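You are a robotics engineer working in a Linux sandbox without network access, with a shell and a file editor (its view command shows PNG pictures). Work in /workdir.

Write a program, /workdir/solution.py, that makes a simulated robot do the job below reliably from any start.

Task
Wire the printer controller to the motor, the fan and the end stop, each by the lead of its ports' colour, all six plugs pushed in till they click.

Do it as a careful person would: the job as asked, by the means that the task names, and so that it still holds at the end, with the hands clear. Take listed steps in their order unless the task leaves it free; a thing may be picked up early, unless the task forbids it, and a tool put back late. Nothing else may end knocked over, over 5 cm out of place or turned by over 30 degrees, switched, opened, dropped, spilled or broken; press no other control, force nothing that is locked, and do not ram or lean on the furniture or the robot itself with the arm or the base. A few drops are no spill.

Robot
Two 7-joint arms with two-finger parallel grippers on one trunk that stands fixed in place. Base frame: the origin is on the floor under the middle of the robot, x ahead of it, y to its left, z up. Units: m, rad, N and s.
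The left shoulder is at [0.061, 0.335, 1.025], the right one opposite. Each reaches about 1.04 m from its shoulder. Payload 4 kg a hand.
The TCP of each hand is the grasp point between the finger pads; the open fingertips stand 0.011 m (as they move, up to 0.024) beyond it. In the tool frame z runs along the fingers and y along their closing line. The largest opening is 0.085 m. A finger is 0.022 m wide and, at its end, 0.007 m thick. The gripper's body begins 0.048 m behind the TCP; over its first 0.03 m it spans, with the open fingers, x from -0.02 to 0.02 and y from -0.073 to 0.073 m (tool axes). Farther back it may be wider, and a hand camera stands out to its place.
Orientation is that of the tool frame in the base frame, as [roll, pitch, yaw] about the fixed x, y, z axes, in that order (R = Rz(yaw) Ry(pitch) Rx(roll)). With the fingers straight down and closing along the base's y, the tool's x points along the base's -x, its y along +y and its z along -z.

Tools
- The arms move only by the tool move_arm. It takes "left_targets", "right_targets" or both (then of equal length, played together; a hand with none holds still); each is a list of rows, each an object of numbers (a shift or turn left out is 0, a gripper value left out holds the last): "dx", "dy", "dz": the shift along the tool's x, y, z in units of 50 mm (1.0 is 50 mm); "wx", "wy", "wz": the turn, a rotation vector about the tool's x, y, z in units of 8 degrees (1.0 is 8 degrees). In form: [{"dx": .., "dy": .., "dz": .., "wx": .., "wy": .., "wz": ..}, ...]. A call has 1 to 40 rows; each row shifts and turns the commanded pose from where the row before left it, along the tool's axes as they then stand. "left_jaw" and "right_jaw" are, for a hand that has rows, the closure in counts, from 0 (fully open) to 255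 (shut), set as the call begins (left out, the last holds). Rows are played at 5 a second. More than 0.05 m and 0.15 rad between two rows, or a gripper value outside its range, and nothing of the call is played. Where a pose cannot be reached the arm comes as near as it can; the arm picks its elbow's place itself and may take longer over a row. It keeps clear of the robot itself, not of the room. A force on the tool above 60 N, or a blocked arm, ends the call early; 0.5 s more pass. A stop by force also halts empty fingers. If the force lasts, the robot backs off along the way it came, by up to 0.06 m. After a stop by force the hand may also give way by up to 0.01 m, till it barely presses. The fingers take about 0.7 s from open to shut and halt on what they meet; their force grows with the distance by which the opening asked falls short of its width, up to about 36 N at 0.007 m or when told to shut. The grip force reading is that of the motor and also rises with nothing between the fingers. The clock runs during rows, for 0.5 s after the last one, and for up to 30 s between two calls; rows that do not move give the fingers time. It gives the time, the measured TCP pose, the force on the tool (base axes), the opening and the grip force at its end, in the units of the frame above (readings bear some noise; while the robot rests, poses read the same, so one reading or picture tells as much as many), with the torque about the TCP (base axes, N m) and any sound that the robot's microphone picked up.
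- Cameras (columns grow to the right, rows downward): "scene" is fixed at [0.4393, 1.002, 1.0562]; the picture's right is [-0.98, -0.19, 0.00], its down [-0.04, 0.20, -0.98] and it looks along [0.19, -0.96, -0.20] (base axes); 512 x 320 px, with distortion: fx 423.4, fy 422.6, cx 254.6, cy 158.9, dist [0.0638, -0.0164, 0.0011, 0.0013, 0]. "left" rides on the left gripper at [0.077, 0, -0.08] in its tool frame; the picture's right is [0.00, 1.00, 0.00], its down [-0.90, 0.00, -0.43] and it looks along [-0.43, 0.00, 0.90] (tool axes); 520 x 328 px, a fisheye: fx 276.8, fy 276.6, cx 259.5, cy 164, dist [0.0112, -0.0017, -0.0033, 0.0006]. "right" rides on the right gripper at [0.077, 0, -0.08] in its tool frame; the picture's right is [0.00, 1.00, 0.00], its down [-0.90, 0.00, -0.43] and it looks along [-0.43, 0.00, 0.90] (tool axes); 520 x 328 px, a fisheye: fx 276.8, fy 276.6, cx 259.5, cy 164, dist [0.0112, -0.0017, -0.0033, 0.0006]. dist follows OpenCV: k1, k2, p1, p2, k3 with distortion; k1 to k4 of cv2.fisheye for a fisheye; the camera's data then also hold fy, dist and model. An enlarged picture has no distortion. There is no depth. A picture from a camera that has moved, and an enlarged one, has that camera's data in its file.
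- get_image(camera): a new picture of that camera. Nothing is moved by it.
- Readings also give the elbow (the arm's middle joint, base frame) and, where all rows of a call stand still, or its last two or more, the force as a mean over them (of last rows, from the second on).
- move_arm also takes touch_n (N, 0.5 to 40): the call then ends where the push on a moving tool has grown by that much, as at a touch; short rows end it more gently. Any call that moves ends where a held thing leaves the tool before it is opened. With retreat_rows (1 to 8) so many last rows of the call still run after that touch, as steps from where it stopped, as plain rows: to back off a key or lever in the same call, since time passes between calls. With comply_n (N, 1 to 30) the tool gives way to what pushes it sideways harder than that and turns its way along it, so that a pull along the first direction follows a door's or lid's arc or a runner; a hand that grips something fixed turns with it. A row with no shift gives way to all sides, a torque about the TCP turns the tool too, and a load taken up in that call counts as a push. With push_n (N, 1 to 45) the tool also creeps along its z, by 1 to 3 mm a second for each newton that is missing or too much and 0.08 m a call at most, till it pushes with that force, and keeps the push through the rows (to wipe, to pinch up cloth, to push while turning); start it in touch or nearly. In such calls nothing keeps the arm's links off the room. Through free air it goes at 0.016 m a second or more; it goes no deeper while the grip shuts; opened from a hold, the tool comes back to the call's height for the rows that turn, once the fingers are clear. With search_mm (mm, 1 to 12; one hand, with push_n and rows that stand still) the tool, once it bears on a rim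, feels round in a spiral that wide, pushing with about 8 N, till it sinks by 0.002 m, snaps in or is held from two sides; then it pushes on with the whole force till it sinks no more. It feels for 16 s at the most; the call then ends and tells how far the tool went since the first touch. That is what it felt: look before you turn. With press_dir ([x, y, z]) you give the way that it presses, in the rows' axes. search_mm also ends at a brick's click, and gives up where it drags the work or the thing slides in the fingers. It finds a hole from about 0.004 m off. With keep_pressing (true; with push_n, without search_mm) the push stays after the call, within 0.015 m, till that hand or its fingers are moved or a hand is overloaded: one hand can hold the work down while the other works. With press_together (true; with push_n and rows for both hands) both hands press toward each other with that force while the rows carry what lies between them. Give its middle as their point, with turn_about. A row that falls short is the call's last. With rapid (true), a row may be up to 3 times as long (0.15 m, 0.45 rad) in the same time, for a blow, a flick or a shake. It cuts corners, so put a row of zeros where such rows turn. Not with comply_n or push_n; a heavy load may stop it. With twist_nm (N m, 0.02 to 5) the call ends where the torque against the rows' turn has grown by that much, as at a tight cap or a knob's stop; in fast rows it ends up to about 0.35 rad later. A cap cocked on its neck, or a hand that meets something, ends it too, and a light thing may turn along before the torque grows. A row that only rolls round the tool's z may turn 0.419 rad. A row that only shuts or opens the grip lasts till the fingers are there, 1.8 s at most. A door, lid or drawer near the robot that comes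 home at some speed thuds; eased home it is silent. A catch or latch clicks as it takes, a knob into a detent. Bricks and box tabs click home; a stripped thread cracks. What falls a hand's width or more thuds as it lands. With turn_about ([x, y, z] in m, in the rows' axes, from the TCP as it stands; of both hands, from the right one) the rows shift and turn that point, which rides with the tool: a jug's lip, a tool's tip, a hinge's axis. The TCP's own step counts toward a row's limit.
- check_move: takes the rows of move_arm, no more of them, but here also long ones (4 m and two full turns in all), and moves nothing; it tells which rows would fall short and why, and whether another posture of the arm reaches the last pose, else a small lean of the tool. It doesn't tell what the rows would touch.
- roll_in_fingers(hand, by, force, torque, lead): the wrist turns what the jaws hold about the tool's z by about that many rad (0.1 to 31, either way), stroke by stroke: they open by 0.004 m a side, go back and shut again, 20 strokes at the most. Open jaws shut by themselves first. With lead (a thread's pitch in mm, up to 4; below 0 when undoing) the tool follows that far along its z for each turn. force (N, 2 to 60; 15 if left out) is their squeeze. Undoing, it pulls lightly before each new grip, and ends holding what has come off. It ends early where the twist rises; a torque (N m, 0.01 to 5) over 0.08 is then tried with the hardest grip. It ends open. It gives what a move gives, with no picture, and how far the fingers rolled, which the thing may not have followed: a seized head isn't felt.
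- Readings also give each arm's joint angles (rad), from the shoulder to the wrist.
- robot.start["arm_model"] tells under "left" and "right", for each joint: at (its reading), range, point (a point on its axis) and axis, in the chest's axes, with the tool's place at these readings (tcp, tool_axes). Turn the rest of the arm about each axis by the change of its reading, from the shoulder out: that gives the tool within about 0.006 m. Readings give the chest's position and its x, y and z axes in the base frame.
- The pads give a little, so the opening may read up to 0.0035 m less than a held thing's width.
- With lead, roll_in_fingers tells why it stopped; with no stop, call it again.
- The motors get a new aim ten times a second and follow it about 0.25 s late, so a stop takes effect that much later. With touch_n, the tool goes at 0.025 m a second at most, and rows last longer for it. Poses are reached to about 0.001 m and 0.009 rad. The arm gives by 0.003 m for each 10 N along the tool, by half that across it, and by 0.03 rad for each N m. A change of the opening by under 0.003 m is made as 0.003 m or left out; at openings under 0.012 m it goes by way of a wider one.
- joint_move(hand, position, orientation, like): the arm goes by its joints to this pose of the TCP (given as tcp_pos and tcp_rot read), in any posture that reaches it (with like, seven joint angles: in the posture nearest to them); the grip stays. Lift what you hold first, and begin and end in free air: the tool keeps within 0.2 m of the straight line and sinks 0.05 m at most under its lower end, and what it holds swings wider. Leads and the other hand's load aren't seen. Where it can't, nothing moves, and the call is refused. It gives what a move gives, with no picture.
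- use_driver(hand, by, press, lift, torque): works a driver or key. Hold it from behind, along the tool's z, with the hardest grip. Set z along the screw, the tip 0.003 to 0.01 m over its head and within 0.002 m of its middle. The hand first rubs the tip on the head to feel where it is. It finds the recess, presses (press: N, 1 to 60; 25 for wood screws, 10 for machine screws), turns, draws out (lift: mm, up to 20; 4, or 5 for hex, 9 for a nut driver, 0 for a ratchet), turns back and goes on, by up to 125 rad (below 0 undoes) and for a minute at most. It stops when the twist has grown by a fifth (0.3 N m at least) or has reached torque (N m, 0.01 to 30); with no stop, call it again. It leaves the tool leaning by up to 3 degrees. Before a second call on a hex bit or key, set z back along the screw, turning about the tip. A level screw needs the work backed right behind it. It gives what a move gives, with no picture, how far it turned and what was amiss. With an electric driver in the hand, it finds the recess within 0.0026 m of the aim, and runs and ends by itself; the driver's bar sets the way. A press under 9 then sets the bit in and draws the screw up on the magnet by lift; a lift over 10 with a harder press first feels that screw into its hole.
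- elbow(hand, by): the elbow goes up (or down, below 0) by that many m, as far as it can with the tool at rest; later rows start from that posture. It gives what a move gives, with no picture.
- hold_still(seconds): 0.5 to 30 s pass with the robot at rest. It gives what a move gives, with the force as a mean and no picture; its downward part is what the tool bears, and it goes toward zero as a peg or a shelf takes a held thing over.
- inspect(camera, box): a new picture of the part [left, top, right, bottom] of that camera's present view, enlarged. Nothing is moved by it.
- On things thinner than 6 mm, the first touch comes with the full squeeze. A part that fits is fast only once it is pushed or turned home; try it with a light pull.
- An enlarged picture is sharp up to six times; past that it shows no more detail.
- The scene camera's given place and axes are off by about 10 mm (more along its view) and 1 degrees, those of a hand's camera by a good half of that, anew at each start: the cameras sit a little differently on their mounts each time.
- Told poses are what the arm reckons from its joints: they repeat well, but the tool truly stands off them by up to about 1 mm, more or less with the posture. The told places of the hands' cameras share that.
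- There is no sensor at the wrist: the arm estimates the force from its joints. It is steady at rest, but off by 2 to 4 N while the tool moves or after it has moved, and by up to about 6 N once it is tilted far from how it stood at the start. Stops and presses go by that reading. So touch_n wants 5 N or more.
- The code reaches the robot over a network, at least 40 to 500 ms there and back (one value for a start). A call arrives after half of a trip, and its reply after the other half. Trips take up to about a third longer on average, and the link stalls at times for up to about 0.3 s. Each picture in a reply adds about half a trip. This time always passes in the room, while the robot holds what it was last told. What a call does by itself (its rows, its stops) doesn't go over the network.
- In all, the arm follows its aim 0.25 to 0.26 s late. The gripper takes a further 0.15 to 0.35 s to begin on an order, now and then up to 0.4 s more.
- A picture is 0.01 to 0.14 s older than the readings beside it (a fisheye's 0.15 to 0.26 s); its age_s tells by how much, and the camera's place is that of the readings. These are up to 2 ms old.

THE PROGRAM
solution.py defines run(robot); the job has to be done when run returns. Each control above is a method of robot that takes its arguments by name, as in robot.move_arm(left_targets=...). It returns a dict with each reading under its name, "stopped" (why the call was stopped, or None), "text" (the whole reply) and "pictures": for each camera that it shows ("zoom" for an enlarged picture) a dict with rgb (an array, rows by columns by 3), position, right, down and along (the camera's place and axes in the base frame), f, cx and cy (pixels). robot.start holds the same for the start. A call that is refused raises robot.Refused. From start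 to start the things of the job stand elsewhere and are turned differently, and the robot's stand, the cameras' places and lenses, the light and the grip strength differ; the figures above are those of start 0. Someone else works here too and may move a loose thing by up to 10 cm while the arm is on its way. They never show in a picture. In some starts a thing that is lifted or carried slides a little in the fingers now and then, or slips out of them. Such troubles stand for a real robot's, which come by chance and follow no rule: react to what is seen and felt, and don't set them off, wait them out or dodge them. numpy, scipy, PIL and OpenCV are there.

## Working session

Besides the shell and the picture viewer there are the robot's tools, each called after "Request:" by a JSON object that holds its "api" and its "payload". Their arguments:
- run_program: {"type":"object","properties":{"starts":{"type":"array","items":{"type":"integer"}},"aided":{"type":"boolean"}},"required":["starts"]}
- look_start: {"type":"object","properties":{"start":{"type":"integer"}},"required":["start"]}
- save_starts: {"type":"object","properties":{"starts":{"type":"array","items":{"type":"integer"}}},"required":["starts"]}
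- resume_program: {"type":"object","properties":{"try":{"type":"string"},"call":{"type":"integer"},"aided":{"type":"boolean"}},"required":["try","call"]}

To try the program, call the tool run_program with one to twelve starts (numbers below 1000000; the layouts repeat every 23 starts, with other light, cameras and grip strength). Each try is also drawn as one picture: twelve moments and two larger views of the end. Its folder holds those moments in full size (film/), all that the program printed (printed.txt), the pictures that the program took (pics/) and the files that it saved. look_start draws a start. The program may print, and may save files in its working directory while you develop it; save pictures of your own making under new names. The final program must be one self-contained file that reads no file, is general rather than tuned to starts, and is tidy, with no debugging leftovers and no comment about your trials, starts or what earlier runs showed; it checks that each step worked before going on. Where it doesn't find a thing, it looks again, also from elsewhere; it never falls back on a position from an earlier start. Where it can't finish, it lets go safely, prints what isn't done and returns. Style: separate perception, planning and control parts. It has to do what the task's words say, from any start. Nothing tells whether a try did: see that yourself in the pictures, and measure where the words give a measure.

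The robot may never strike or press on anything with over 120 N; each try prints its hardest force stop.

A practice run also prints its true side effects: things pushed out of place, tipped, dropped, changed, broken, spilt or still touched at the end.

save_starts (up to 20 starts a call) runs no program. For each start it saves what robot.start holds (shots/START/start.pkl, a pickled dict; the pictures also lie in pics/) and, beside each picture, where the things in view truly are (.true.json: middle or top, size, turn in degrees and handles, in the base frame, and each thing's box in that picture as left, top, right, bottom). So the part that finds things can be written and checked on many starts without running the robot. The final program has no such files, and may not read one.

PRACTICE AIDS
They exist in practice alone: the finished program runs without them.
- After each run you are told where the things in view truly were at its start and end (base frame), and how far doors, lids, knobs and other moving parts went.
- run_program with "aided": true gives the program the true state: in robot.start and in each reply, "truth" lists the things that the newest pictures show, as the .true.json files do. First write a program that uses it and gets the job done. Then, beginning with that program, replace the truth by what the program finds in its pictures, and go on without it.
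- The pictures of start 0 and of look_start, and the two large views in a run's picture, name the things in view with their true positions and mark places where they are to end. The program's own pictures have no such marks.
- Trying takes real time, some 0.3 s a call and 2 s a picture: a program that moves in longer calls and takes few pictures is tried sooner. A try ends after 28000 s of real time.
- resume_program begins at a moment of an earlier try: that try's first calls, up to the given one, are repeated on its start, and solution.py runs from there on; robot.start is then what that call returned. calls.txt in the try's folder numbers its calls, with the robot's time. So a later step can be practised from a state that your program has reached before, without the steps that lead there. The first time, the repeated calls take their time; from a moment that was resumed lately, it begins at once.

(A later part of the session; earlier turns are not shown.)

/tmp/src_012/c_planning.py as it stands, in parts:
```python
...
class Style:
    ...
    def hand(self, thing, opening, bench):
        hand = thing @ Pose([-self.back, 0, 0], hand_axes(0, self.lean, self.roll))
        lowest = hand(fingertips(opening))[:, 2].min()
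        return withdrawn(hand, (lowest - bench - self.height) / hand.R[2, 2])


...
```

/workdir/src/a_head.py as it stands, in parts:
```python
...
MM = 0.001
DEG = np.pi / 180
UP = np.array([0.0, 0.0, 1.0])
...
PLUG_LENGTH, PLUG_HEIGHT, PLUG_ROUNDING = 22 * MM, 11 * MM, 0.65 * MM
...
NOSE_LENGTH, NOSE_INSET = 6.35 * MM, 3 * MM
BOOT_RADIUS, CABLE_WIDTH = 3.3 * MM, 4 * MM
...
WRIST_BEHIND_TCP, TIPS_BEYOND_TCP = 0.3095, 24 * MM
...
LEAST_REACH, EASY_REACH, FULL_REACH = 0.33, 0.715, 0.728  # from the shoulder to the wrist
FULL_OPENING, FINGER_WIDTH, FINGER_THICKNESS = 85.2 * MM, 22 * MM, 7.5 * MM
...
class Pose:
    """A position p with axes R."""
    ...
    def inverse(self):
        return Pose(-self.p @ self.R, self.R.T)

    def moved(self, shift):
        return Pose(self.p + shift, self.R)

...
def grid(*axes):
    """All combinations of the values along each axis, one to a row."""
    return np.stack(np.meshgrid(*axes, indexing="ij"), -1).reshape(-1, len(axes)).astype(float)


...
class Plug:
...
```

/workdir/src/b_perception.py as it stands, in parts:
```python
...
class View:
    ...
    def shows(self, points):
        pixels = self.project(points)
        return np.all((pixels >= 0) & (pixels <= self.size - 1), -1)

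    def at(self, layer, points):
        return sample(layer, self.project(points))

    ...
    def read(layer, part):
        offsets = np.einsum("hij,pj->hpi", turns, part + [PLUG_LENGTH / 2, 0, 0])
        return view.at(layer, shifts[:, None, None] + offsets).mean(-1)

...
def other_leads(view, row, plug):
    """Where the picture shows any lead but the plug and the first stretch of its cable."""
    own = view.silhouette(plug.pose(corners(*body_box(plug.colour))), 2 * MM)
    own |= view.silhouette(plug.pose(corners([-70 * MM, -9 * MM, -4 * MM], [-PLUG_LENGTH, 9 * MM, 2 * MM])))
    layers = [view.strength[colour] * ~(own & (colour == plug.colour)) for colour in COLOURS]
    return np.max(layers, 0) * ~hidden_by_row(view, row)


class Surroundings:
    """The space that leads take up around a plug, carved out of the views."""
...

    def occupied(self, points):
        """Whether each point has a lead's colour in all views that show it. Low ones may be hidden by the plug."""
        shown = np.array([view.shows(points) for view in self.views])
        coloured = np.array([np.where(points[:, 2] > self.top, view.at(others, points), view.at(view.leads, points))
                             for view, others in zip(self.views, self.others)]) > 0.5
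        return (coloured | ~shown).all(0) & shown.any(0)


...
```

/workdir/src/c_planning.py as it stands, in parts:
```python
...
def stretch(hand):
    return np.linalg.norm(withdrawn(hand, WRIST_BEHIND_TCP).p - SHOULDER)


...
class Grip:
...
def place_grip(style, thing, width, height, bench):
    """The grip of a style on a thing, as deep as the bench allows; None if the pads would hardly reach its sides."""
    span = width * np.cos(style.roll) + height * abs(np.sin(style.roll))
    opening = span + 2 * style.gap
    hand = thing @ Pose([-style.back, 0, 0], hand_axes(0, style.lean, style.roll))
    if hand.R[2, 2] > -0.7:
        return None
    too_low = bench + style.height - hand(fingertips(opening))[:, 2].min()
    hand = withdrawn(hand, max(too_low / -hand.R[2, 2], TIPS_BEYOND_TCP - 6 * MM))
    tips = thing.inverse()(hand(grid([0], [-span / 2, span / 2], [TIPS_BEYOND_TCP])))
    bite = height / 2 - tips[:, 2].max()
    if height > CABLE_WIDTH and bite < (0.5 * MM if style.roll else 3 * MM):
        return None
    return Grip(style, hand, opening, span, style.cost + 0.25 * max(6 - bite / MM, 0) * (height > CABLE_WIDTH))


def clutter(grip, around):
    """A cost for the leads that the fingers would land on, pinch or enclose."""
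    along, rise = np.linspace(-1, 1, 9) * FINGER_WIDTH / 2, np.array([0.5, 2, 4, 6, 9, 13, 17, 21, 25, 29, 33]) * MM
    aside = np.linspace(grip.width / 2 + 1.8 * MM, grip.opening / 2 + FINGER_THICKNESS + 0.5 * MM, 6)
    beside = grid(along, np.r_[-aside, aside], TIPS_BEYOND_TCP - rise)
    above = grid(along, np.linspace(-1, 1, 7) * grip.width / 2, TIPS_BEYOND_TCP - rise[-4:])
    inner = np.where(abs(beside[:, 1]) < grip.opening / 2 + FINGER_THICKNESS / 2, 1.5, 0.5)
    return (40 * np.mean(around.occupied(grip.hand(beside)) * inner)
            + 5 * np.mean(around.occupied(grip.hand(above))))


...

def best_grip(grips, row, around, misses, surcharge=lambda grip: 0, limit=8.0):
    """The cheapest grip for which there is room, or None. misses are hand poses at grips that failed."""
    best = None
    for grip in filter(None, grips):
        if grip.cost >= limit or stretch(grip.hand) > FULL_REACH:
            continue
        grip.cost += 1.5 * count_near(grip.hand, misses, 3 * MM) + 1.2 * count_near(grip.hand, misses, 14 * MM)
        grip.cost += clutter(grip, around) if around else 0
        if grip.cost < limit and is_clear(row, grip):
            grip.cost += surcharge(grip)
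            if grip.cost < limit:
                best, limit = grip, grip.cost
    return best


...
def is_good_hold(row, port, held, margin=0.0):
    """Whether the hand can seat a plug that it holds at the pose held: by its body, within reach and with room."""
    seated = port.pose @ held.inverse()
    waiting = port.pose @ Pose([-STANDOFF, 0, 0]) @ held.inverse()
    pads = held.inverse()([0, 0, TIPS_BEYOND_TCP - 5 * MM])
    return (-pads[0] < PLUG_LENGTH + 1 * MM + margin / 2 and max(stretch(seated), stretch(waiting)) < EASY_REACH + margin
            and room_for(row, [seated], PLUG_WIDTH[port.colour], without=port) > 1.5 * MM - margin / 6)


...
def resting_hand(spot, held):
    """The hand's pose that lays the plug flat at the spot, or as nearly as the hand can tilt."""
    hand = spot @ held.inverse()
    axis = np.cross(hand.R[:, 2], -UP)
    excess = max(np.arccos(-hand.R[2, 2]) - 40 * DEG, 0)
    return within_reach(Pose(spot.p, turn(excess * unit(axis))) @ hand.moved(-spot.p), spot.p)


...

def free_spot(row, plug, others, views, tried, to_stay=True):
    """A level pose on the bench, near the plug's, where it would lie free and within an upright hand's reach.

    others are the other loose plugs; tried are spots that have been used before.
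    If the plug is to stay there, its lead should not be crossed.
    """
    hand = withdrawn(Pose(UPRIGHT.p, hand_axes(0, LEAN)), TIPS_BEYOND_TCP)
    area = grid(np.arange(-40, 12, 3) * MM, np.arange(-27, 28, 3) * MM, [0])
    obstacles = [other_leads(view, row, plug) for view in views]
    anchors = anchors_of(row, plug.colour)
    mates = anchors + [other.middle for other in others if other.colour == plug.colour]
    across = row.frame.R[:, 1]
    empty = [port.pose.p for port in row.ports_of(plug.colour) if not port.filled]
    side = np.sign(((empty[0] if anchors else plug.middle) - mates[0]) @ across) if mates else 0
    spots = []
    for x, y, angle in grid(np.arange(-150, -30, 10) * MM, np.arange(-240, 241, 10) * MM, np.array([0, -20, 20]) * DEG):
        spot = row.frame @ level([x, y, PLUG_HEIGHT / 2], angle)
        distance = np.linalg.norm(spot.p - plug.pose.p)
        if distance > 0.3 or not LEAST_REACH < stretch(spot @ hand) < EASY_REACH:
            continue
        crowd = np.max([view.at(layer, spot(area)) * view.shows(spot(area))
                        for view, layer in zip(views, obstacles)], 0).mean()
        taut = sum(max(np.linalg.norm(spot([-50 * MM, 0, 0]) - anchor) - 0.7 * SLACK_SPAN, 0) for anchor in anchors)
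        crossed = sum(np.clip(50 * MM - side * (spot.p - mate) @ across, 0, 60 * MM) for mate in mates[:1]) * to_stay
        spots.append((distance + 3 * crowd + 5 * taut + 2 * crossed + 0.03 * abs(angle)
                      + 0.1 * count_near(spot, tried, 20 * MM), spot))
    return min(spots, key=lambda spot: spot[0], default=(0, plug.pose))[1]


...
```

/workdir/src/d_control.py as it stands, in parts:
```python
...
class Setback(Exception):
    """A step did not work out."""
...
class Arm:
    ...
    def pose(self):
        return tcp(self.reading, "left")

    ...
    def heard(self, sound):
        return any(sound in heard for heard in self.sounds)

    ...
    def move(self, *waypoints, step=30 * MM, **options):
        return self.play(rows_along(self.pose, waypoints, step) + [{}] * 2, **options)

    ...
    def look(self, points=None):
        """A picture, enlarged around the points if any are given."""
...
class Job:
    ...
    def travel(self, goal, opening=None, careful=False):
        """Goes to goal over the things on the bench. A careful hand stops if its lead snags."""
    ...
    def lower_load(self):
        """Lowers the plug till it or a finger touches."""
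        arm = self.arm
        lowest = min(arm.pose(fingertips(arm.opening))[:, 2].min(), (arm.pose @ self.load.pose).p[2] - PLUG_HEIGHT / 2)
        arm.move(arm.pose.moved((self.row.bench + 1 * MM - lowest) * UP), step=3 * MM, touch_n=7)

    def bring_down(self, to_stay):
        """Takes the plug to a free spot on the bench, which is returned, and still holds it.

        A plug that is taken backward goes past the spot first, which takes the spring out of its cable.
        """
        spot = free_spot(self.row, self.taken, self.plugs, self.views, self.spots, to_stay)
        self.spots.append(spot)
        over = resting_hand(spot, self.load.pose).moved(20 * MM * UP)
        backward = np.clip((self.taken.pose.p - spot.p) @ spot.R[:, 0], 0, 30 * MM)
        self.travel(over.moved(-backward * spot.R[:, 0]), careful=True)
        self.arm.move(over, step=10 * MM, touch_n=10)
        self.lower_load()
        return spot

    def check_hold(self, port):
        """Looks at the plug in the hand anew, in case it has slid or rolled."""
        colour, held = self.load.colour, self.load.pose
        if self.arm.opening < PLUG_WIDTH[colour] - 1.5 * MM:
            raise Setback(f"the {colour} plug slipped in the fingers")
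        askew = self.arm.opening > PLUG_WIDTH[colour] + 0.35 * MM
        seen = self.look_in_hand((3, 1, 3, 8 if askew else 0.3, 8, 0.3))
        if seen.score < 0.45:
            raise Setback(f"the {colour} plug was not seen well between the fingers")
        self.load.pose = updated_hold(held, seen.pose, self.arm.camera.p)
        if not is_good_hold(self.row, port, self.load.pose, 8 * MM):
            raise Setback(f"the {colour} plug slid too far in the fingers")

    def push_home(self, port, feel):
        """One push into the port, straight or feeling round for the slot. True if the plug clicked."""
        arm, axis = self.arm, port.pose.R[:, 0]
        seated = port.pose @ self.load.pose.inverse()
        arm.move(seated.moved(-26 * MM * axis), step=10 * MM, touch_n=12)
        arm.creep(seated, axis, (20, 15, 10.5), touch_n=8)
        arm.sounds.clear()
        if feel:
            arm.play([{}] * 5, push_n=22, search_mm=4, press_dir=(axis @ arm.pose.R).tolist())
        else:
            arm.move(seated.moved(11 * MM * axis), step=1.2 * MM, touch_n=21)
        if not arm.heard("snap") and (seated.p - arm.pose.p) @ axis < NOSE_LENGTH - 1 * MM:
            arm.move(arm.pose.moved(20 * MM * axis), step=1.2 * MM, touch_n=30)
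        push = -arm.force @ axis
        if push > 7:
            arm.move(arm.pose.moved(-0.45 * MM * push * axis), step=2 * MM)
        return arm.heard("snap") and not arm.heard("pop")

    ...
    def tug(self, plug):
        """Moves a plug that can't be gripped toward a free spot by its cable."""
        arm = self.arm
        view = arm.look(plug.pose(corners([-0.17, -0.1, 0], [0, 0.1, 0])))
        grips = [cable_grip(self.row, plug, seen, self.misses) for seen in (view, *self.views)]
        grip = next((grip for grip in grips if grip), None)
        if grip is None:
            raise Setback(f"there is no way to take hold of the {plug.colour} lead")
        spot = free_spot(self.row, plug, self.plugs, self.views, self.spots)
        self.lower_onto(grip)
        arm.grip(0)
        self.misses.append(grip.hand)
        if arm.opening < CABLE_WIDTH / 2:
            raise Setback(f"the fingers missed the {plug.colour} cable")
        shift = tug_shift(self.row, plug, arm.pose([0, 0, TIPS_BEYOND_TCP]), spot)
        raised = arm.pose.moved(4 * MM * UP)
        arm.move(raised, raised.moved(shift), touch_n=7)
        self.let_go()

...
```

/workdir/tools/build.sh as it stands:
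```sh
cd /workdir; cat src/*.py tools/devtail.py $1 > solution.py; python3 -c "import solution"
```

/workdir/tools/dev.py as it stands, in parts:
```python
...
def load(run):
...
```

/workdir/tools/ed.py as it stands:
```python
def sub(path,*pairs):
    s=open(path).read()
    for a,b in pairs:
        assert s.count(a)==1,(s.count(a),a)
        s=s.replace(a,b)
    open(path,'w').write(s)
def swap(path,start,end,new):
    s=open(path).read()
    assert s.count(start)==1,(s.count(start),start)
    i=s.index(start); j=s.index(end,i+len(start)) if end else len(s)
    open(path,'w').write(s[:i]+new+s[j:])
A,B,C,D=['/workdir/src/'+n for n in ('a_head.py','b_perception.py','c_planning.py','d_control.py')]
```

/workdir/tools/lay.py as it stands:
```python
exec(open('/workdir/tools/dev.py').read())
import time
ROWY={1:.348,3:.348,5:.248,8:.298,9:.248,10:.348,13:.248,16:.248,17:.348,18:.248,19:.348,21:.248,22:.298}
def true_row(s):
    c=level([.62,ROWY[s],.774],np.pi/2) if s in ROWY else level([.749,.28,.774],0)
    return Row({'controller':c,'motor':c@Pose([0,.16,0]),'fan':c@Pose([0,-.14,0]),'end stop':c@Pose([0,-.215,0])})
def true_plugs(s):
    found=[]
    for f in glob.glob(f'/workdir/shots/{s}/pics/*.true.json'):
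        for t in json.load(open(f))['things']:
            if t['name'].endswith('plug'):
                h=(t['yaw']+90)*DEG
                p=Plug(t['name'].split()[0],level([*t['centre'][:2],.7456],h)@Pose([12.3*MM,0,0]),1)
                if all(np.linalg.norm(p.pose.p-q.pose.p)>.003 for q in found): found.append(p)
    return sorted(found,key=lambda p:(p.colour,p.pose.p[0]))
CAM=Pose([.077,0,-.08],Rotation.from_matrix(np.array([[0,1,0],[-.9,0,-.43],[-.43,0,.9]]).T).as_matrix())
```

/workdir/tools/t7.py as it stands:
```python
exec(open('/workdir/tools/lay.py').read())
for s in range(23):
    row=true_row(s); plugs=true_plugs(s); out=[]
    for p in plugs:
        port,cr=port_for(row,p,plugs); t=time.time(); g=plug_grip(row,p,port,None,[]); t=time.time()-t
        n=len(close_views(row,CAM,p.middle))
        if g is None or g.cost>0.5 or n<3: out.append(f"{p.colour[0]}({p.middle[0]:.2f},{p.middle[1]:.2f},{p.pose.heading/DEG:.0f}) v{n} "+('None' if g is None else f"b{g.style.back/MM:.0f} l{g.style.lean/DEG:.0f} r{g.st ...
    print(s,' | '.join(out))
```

View /workdir/view/a.png

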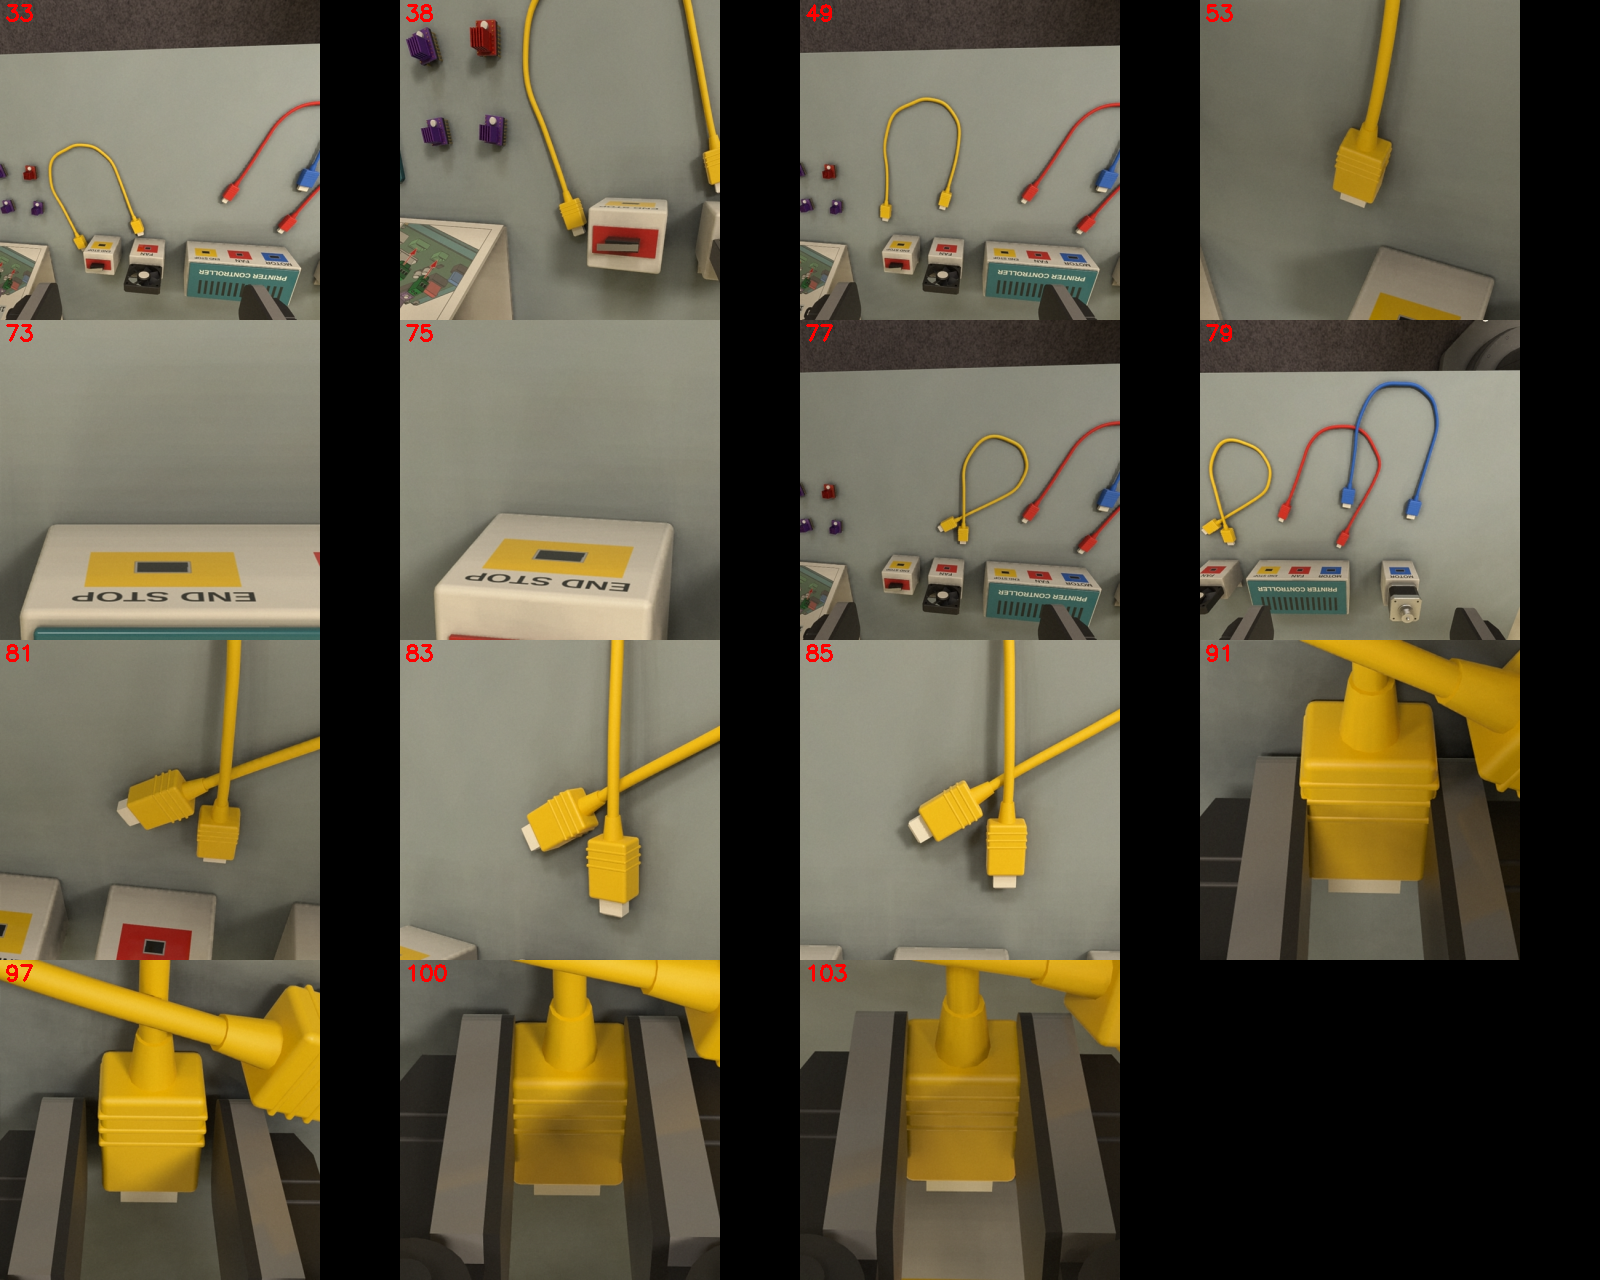

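```bash
cd /workdir && cat > e.py <<'EOF'
exec(open('tools/ed.py').read())
swap(C,'''    tips = thing.inverse()(hand(grid([0], [-span / 2''','def clutter(','''    if height <= CABLE_WIDTH:
        return Grip(style, hand, opening, span, style.cost)
    tips = thing.inverse()(hand(grid(np.linspace(-0.5, 0.5, 22) * FINGER_WIDTH, [-span / 2, span / 2], [TIPS_BEYOND_TCP])))
    bites = np.clip(height / 2 - tips[:, 2], 0, height) * (abs(tips[:, 0] + PLUG_LENGTH / 2) < PLUG_LENGTH / 2)
    bite = bites.reshape(-1, 2).mean(0).min()
    if bite < (0.6 * MM if style.roll else 1.8 * MM):
        return None
    return Grip(style, hand, opening, span, style.cost + 0.3 * max(5 - bite / MM, 0))


''')
sub(C,('surcharge=lambda grip: 0, limit=8.0','surcharge=lambda grip: 0, limit=7.0'),
('''    return (-pads[0] < PLUG_LENGTH + 1 * MM + margin / 2 and max(stretch(seated), stretch(waiting)) < EASY_REACH + margin
''','''    return (-pads[0] < PLUG_LENGTH + 1 * MM + margin / 2 and abs(held.R[2, 0]) < np.sin(29 * DEG)
            and max(stretch(seated), stretch(waiting)) < EASY_REACH + margin
'''),
('''def free_spot(row, plug, others, views, tried, to_stay=True):''','''def free_spot(row, plug, others, surroundings, tried, to_stay=True):'''),
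('''    obstacles = [other_leads(view, row, plug) for view in views]
''',''),
('''        crowd = np.max([view.at(layer, spot(area)) * view.shows(spot(area))
                        for view, layer in zip(views, obstacles)], 0).mean()
''','''        crowd = np.max([around.covered(spot(area)) for around in surroundings], 0).mean()
'''))
sub(B,('''    def occupied(self, points):''','''    def covered(self, points):
        """How surely any view shows another lead at each point."""
        return np.max([view.at(others, points) * view.shows(points) for view, others in zip(self.views, self.others)], 0)

    def occupied(self, points):'''))
swap(D,'    def bring_down(','    def check_hold(','''    def bring_down(self, to_stay):
        """Takes the plug to a free spot on the bench, which is returned, and still holds it.

        The lead's other end follows somewhat, so the spot is chosen anew from above it.
        A plug that is taken backward goes past the spot first, which takes the spring out of its cable.
        """
        arm, row, held = self.arm, self.row, self.load.pose
        surroundings = [Surroundings(self.views, row, self.taken)]
        spot = free_spot(row, self.taken, self.plugs, surroundings, self.spots, to_stay)
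        self.travel(resting_hand(spot, held).moved(45 * MM * UP), careful=True)
        plug = Plug(self.load.colour, arm.pose @ held)
        surroundings.append(Surroundings([arm.look()], row, plug))
        spot = free_spot(row, Plug(plug.colour, spot), self.plugs, surroundings, self.spots, to_stay)
        self.spots.append(spot)
        over = resting_hand(spot, held).moved(20 * MM * UP)
        backward = np.clip((self.taken.pose.p - spot.p) @ spot.R[:, 0], 0, 30 * MM)
        past = over.moved(-backward * spot.R[:, 0])
        if not arm.move(past.moved(25 * MM * UP), past, over, step=10 * MM, touch_n=10):
            raise Setback(f"the {plug.colour} plug did not get to a free spot")
        self.lower_load()
        return spot

''')
sub(D,('''free_spot(self.row, plug, self.plugs, self.views, self.spots)''','''free_spot(self.row, plug, self.plugs, [Surroundings(self.views, self.row, plug)], self.spots)'''),
('''        if not arm.heard("snap") and (seated.p - arm.pose.p) @ axis < NOSE_LENGTH - 1 * MM:
            arm.move(arm.pose.moved(20 * MM * axis), step=1.2 * MM, touch_n=30)
        push = -arm.force @ axis
        if push > 7:
            arm.move(arm.pose.moved(-0.45 * MM * push * axis), step=2 * MM)
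''','''        for farther, force in ((15 * MM, 28), (12 * MM, 36)):
            if not arm.heard("snap") and (seated.p - arm.pose.p) @ axis < NOSE_LENGTH - 1 * MM:
                more = max(force + arm.force @ axis, 8)
                arm.move(Pose(arm.pose.p + farther * axis, seated.R), step=1.2 * MM, touch_n=float(min(more + 4, 40)))
        for _ in range(3):
            if (push := -arm.force @ axis) > 7:
                arm.move(arm.pose.moved(-0.5 * MM * push * axis), step=2 * MM)
'''))
EOF
python3 e.py && sh tools/build.sh && python3 tools/t7.py
```

```text
0 b(0.73,0.47,27) v3 b16 l25 r0 c0.9 0.2s | b(0.78,0.38,27) v3 None 0.7s
1 y(0.85,0.33,111) v3 b22 l0 r-13 c3.8 0.2s
2 
3 
4 y(0.75,0.18,36) v3 None 0.8s
5 b(0.42,0.28,76) v3 None 1.0s | b(0.51,0.26,76) v3 None 1.1s
6 
7 
8 y(0.84,0.28,100) v3 b16 l0 r-13 c3.1 0.2s
9 r(0.51,0.24,75) v3 b14 l25 r0 c0.6 0.2s | y(0.85,0.17,73) v3 b16 l0 r-17 c3.8 0.2s
10 y(0.86,0.26,121) v3 b16 l-20 r-8 c3.1 0.2s
11 r(0.73,0.19,28) v3 b14 l25 r0 c0.6 0.2s
12 
13 b(0.41,0.29,68) v3 None 0.9s | b(0.50,0.25,68) v3 None 1.0s | y(0.88,0.22,97) v2 b16 l0 r-20 c4.3 0.1s
14 
15 
16 y(0.82,0.14,125) v3 b16 l-20 r0 c1.9 0.2s
17 y(0.78,0.32,111) v3 b16 l6 r-8 c2.5 0.4s | y(0.88,0.36,111) v2 None 0.1s
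18 y(0.84,0.16,54) v3 b14 l12 r-8 c2.7 0.2s
19 r(0.72,0.35,103) v3 None 1.0s | y(0.82,0.27,111) v3 b16 l-20 r0 c1.9 0.2s
20 
21 b(0.41,0.27,81) v3 None 1.0s | b(0.51,0.26,81) v3 None 1.1s | r(0.68,0.23,119) v3 b22 l18 r0 c2.7 0.8s | y(0.77,0.20,87) v3 b16 l-10 r0 c1.8 0.3s | y(0.88,0.19,87) v2 b16 l0 r-20 c4.3 0.1s
22 y(0.86,0.19,85) v3 b16 l0 r-17 c3.8 0.2s
```

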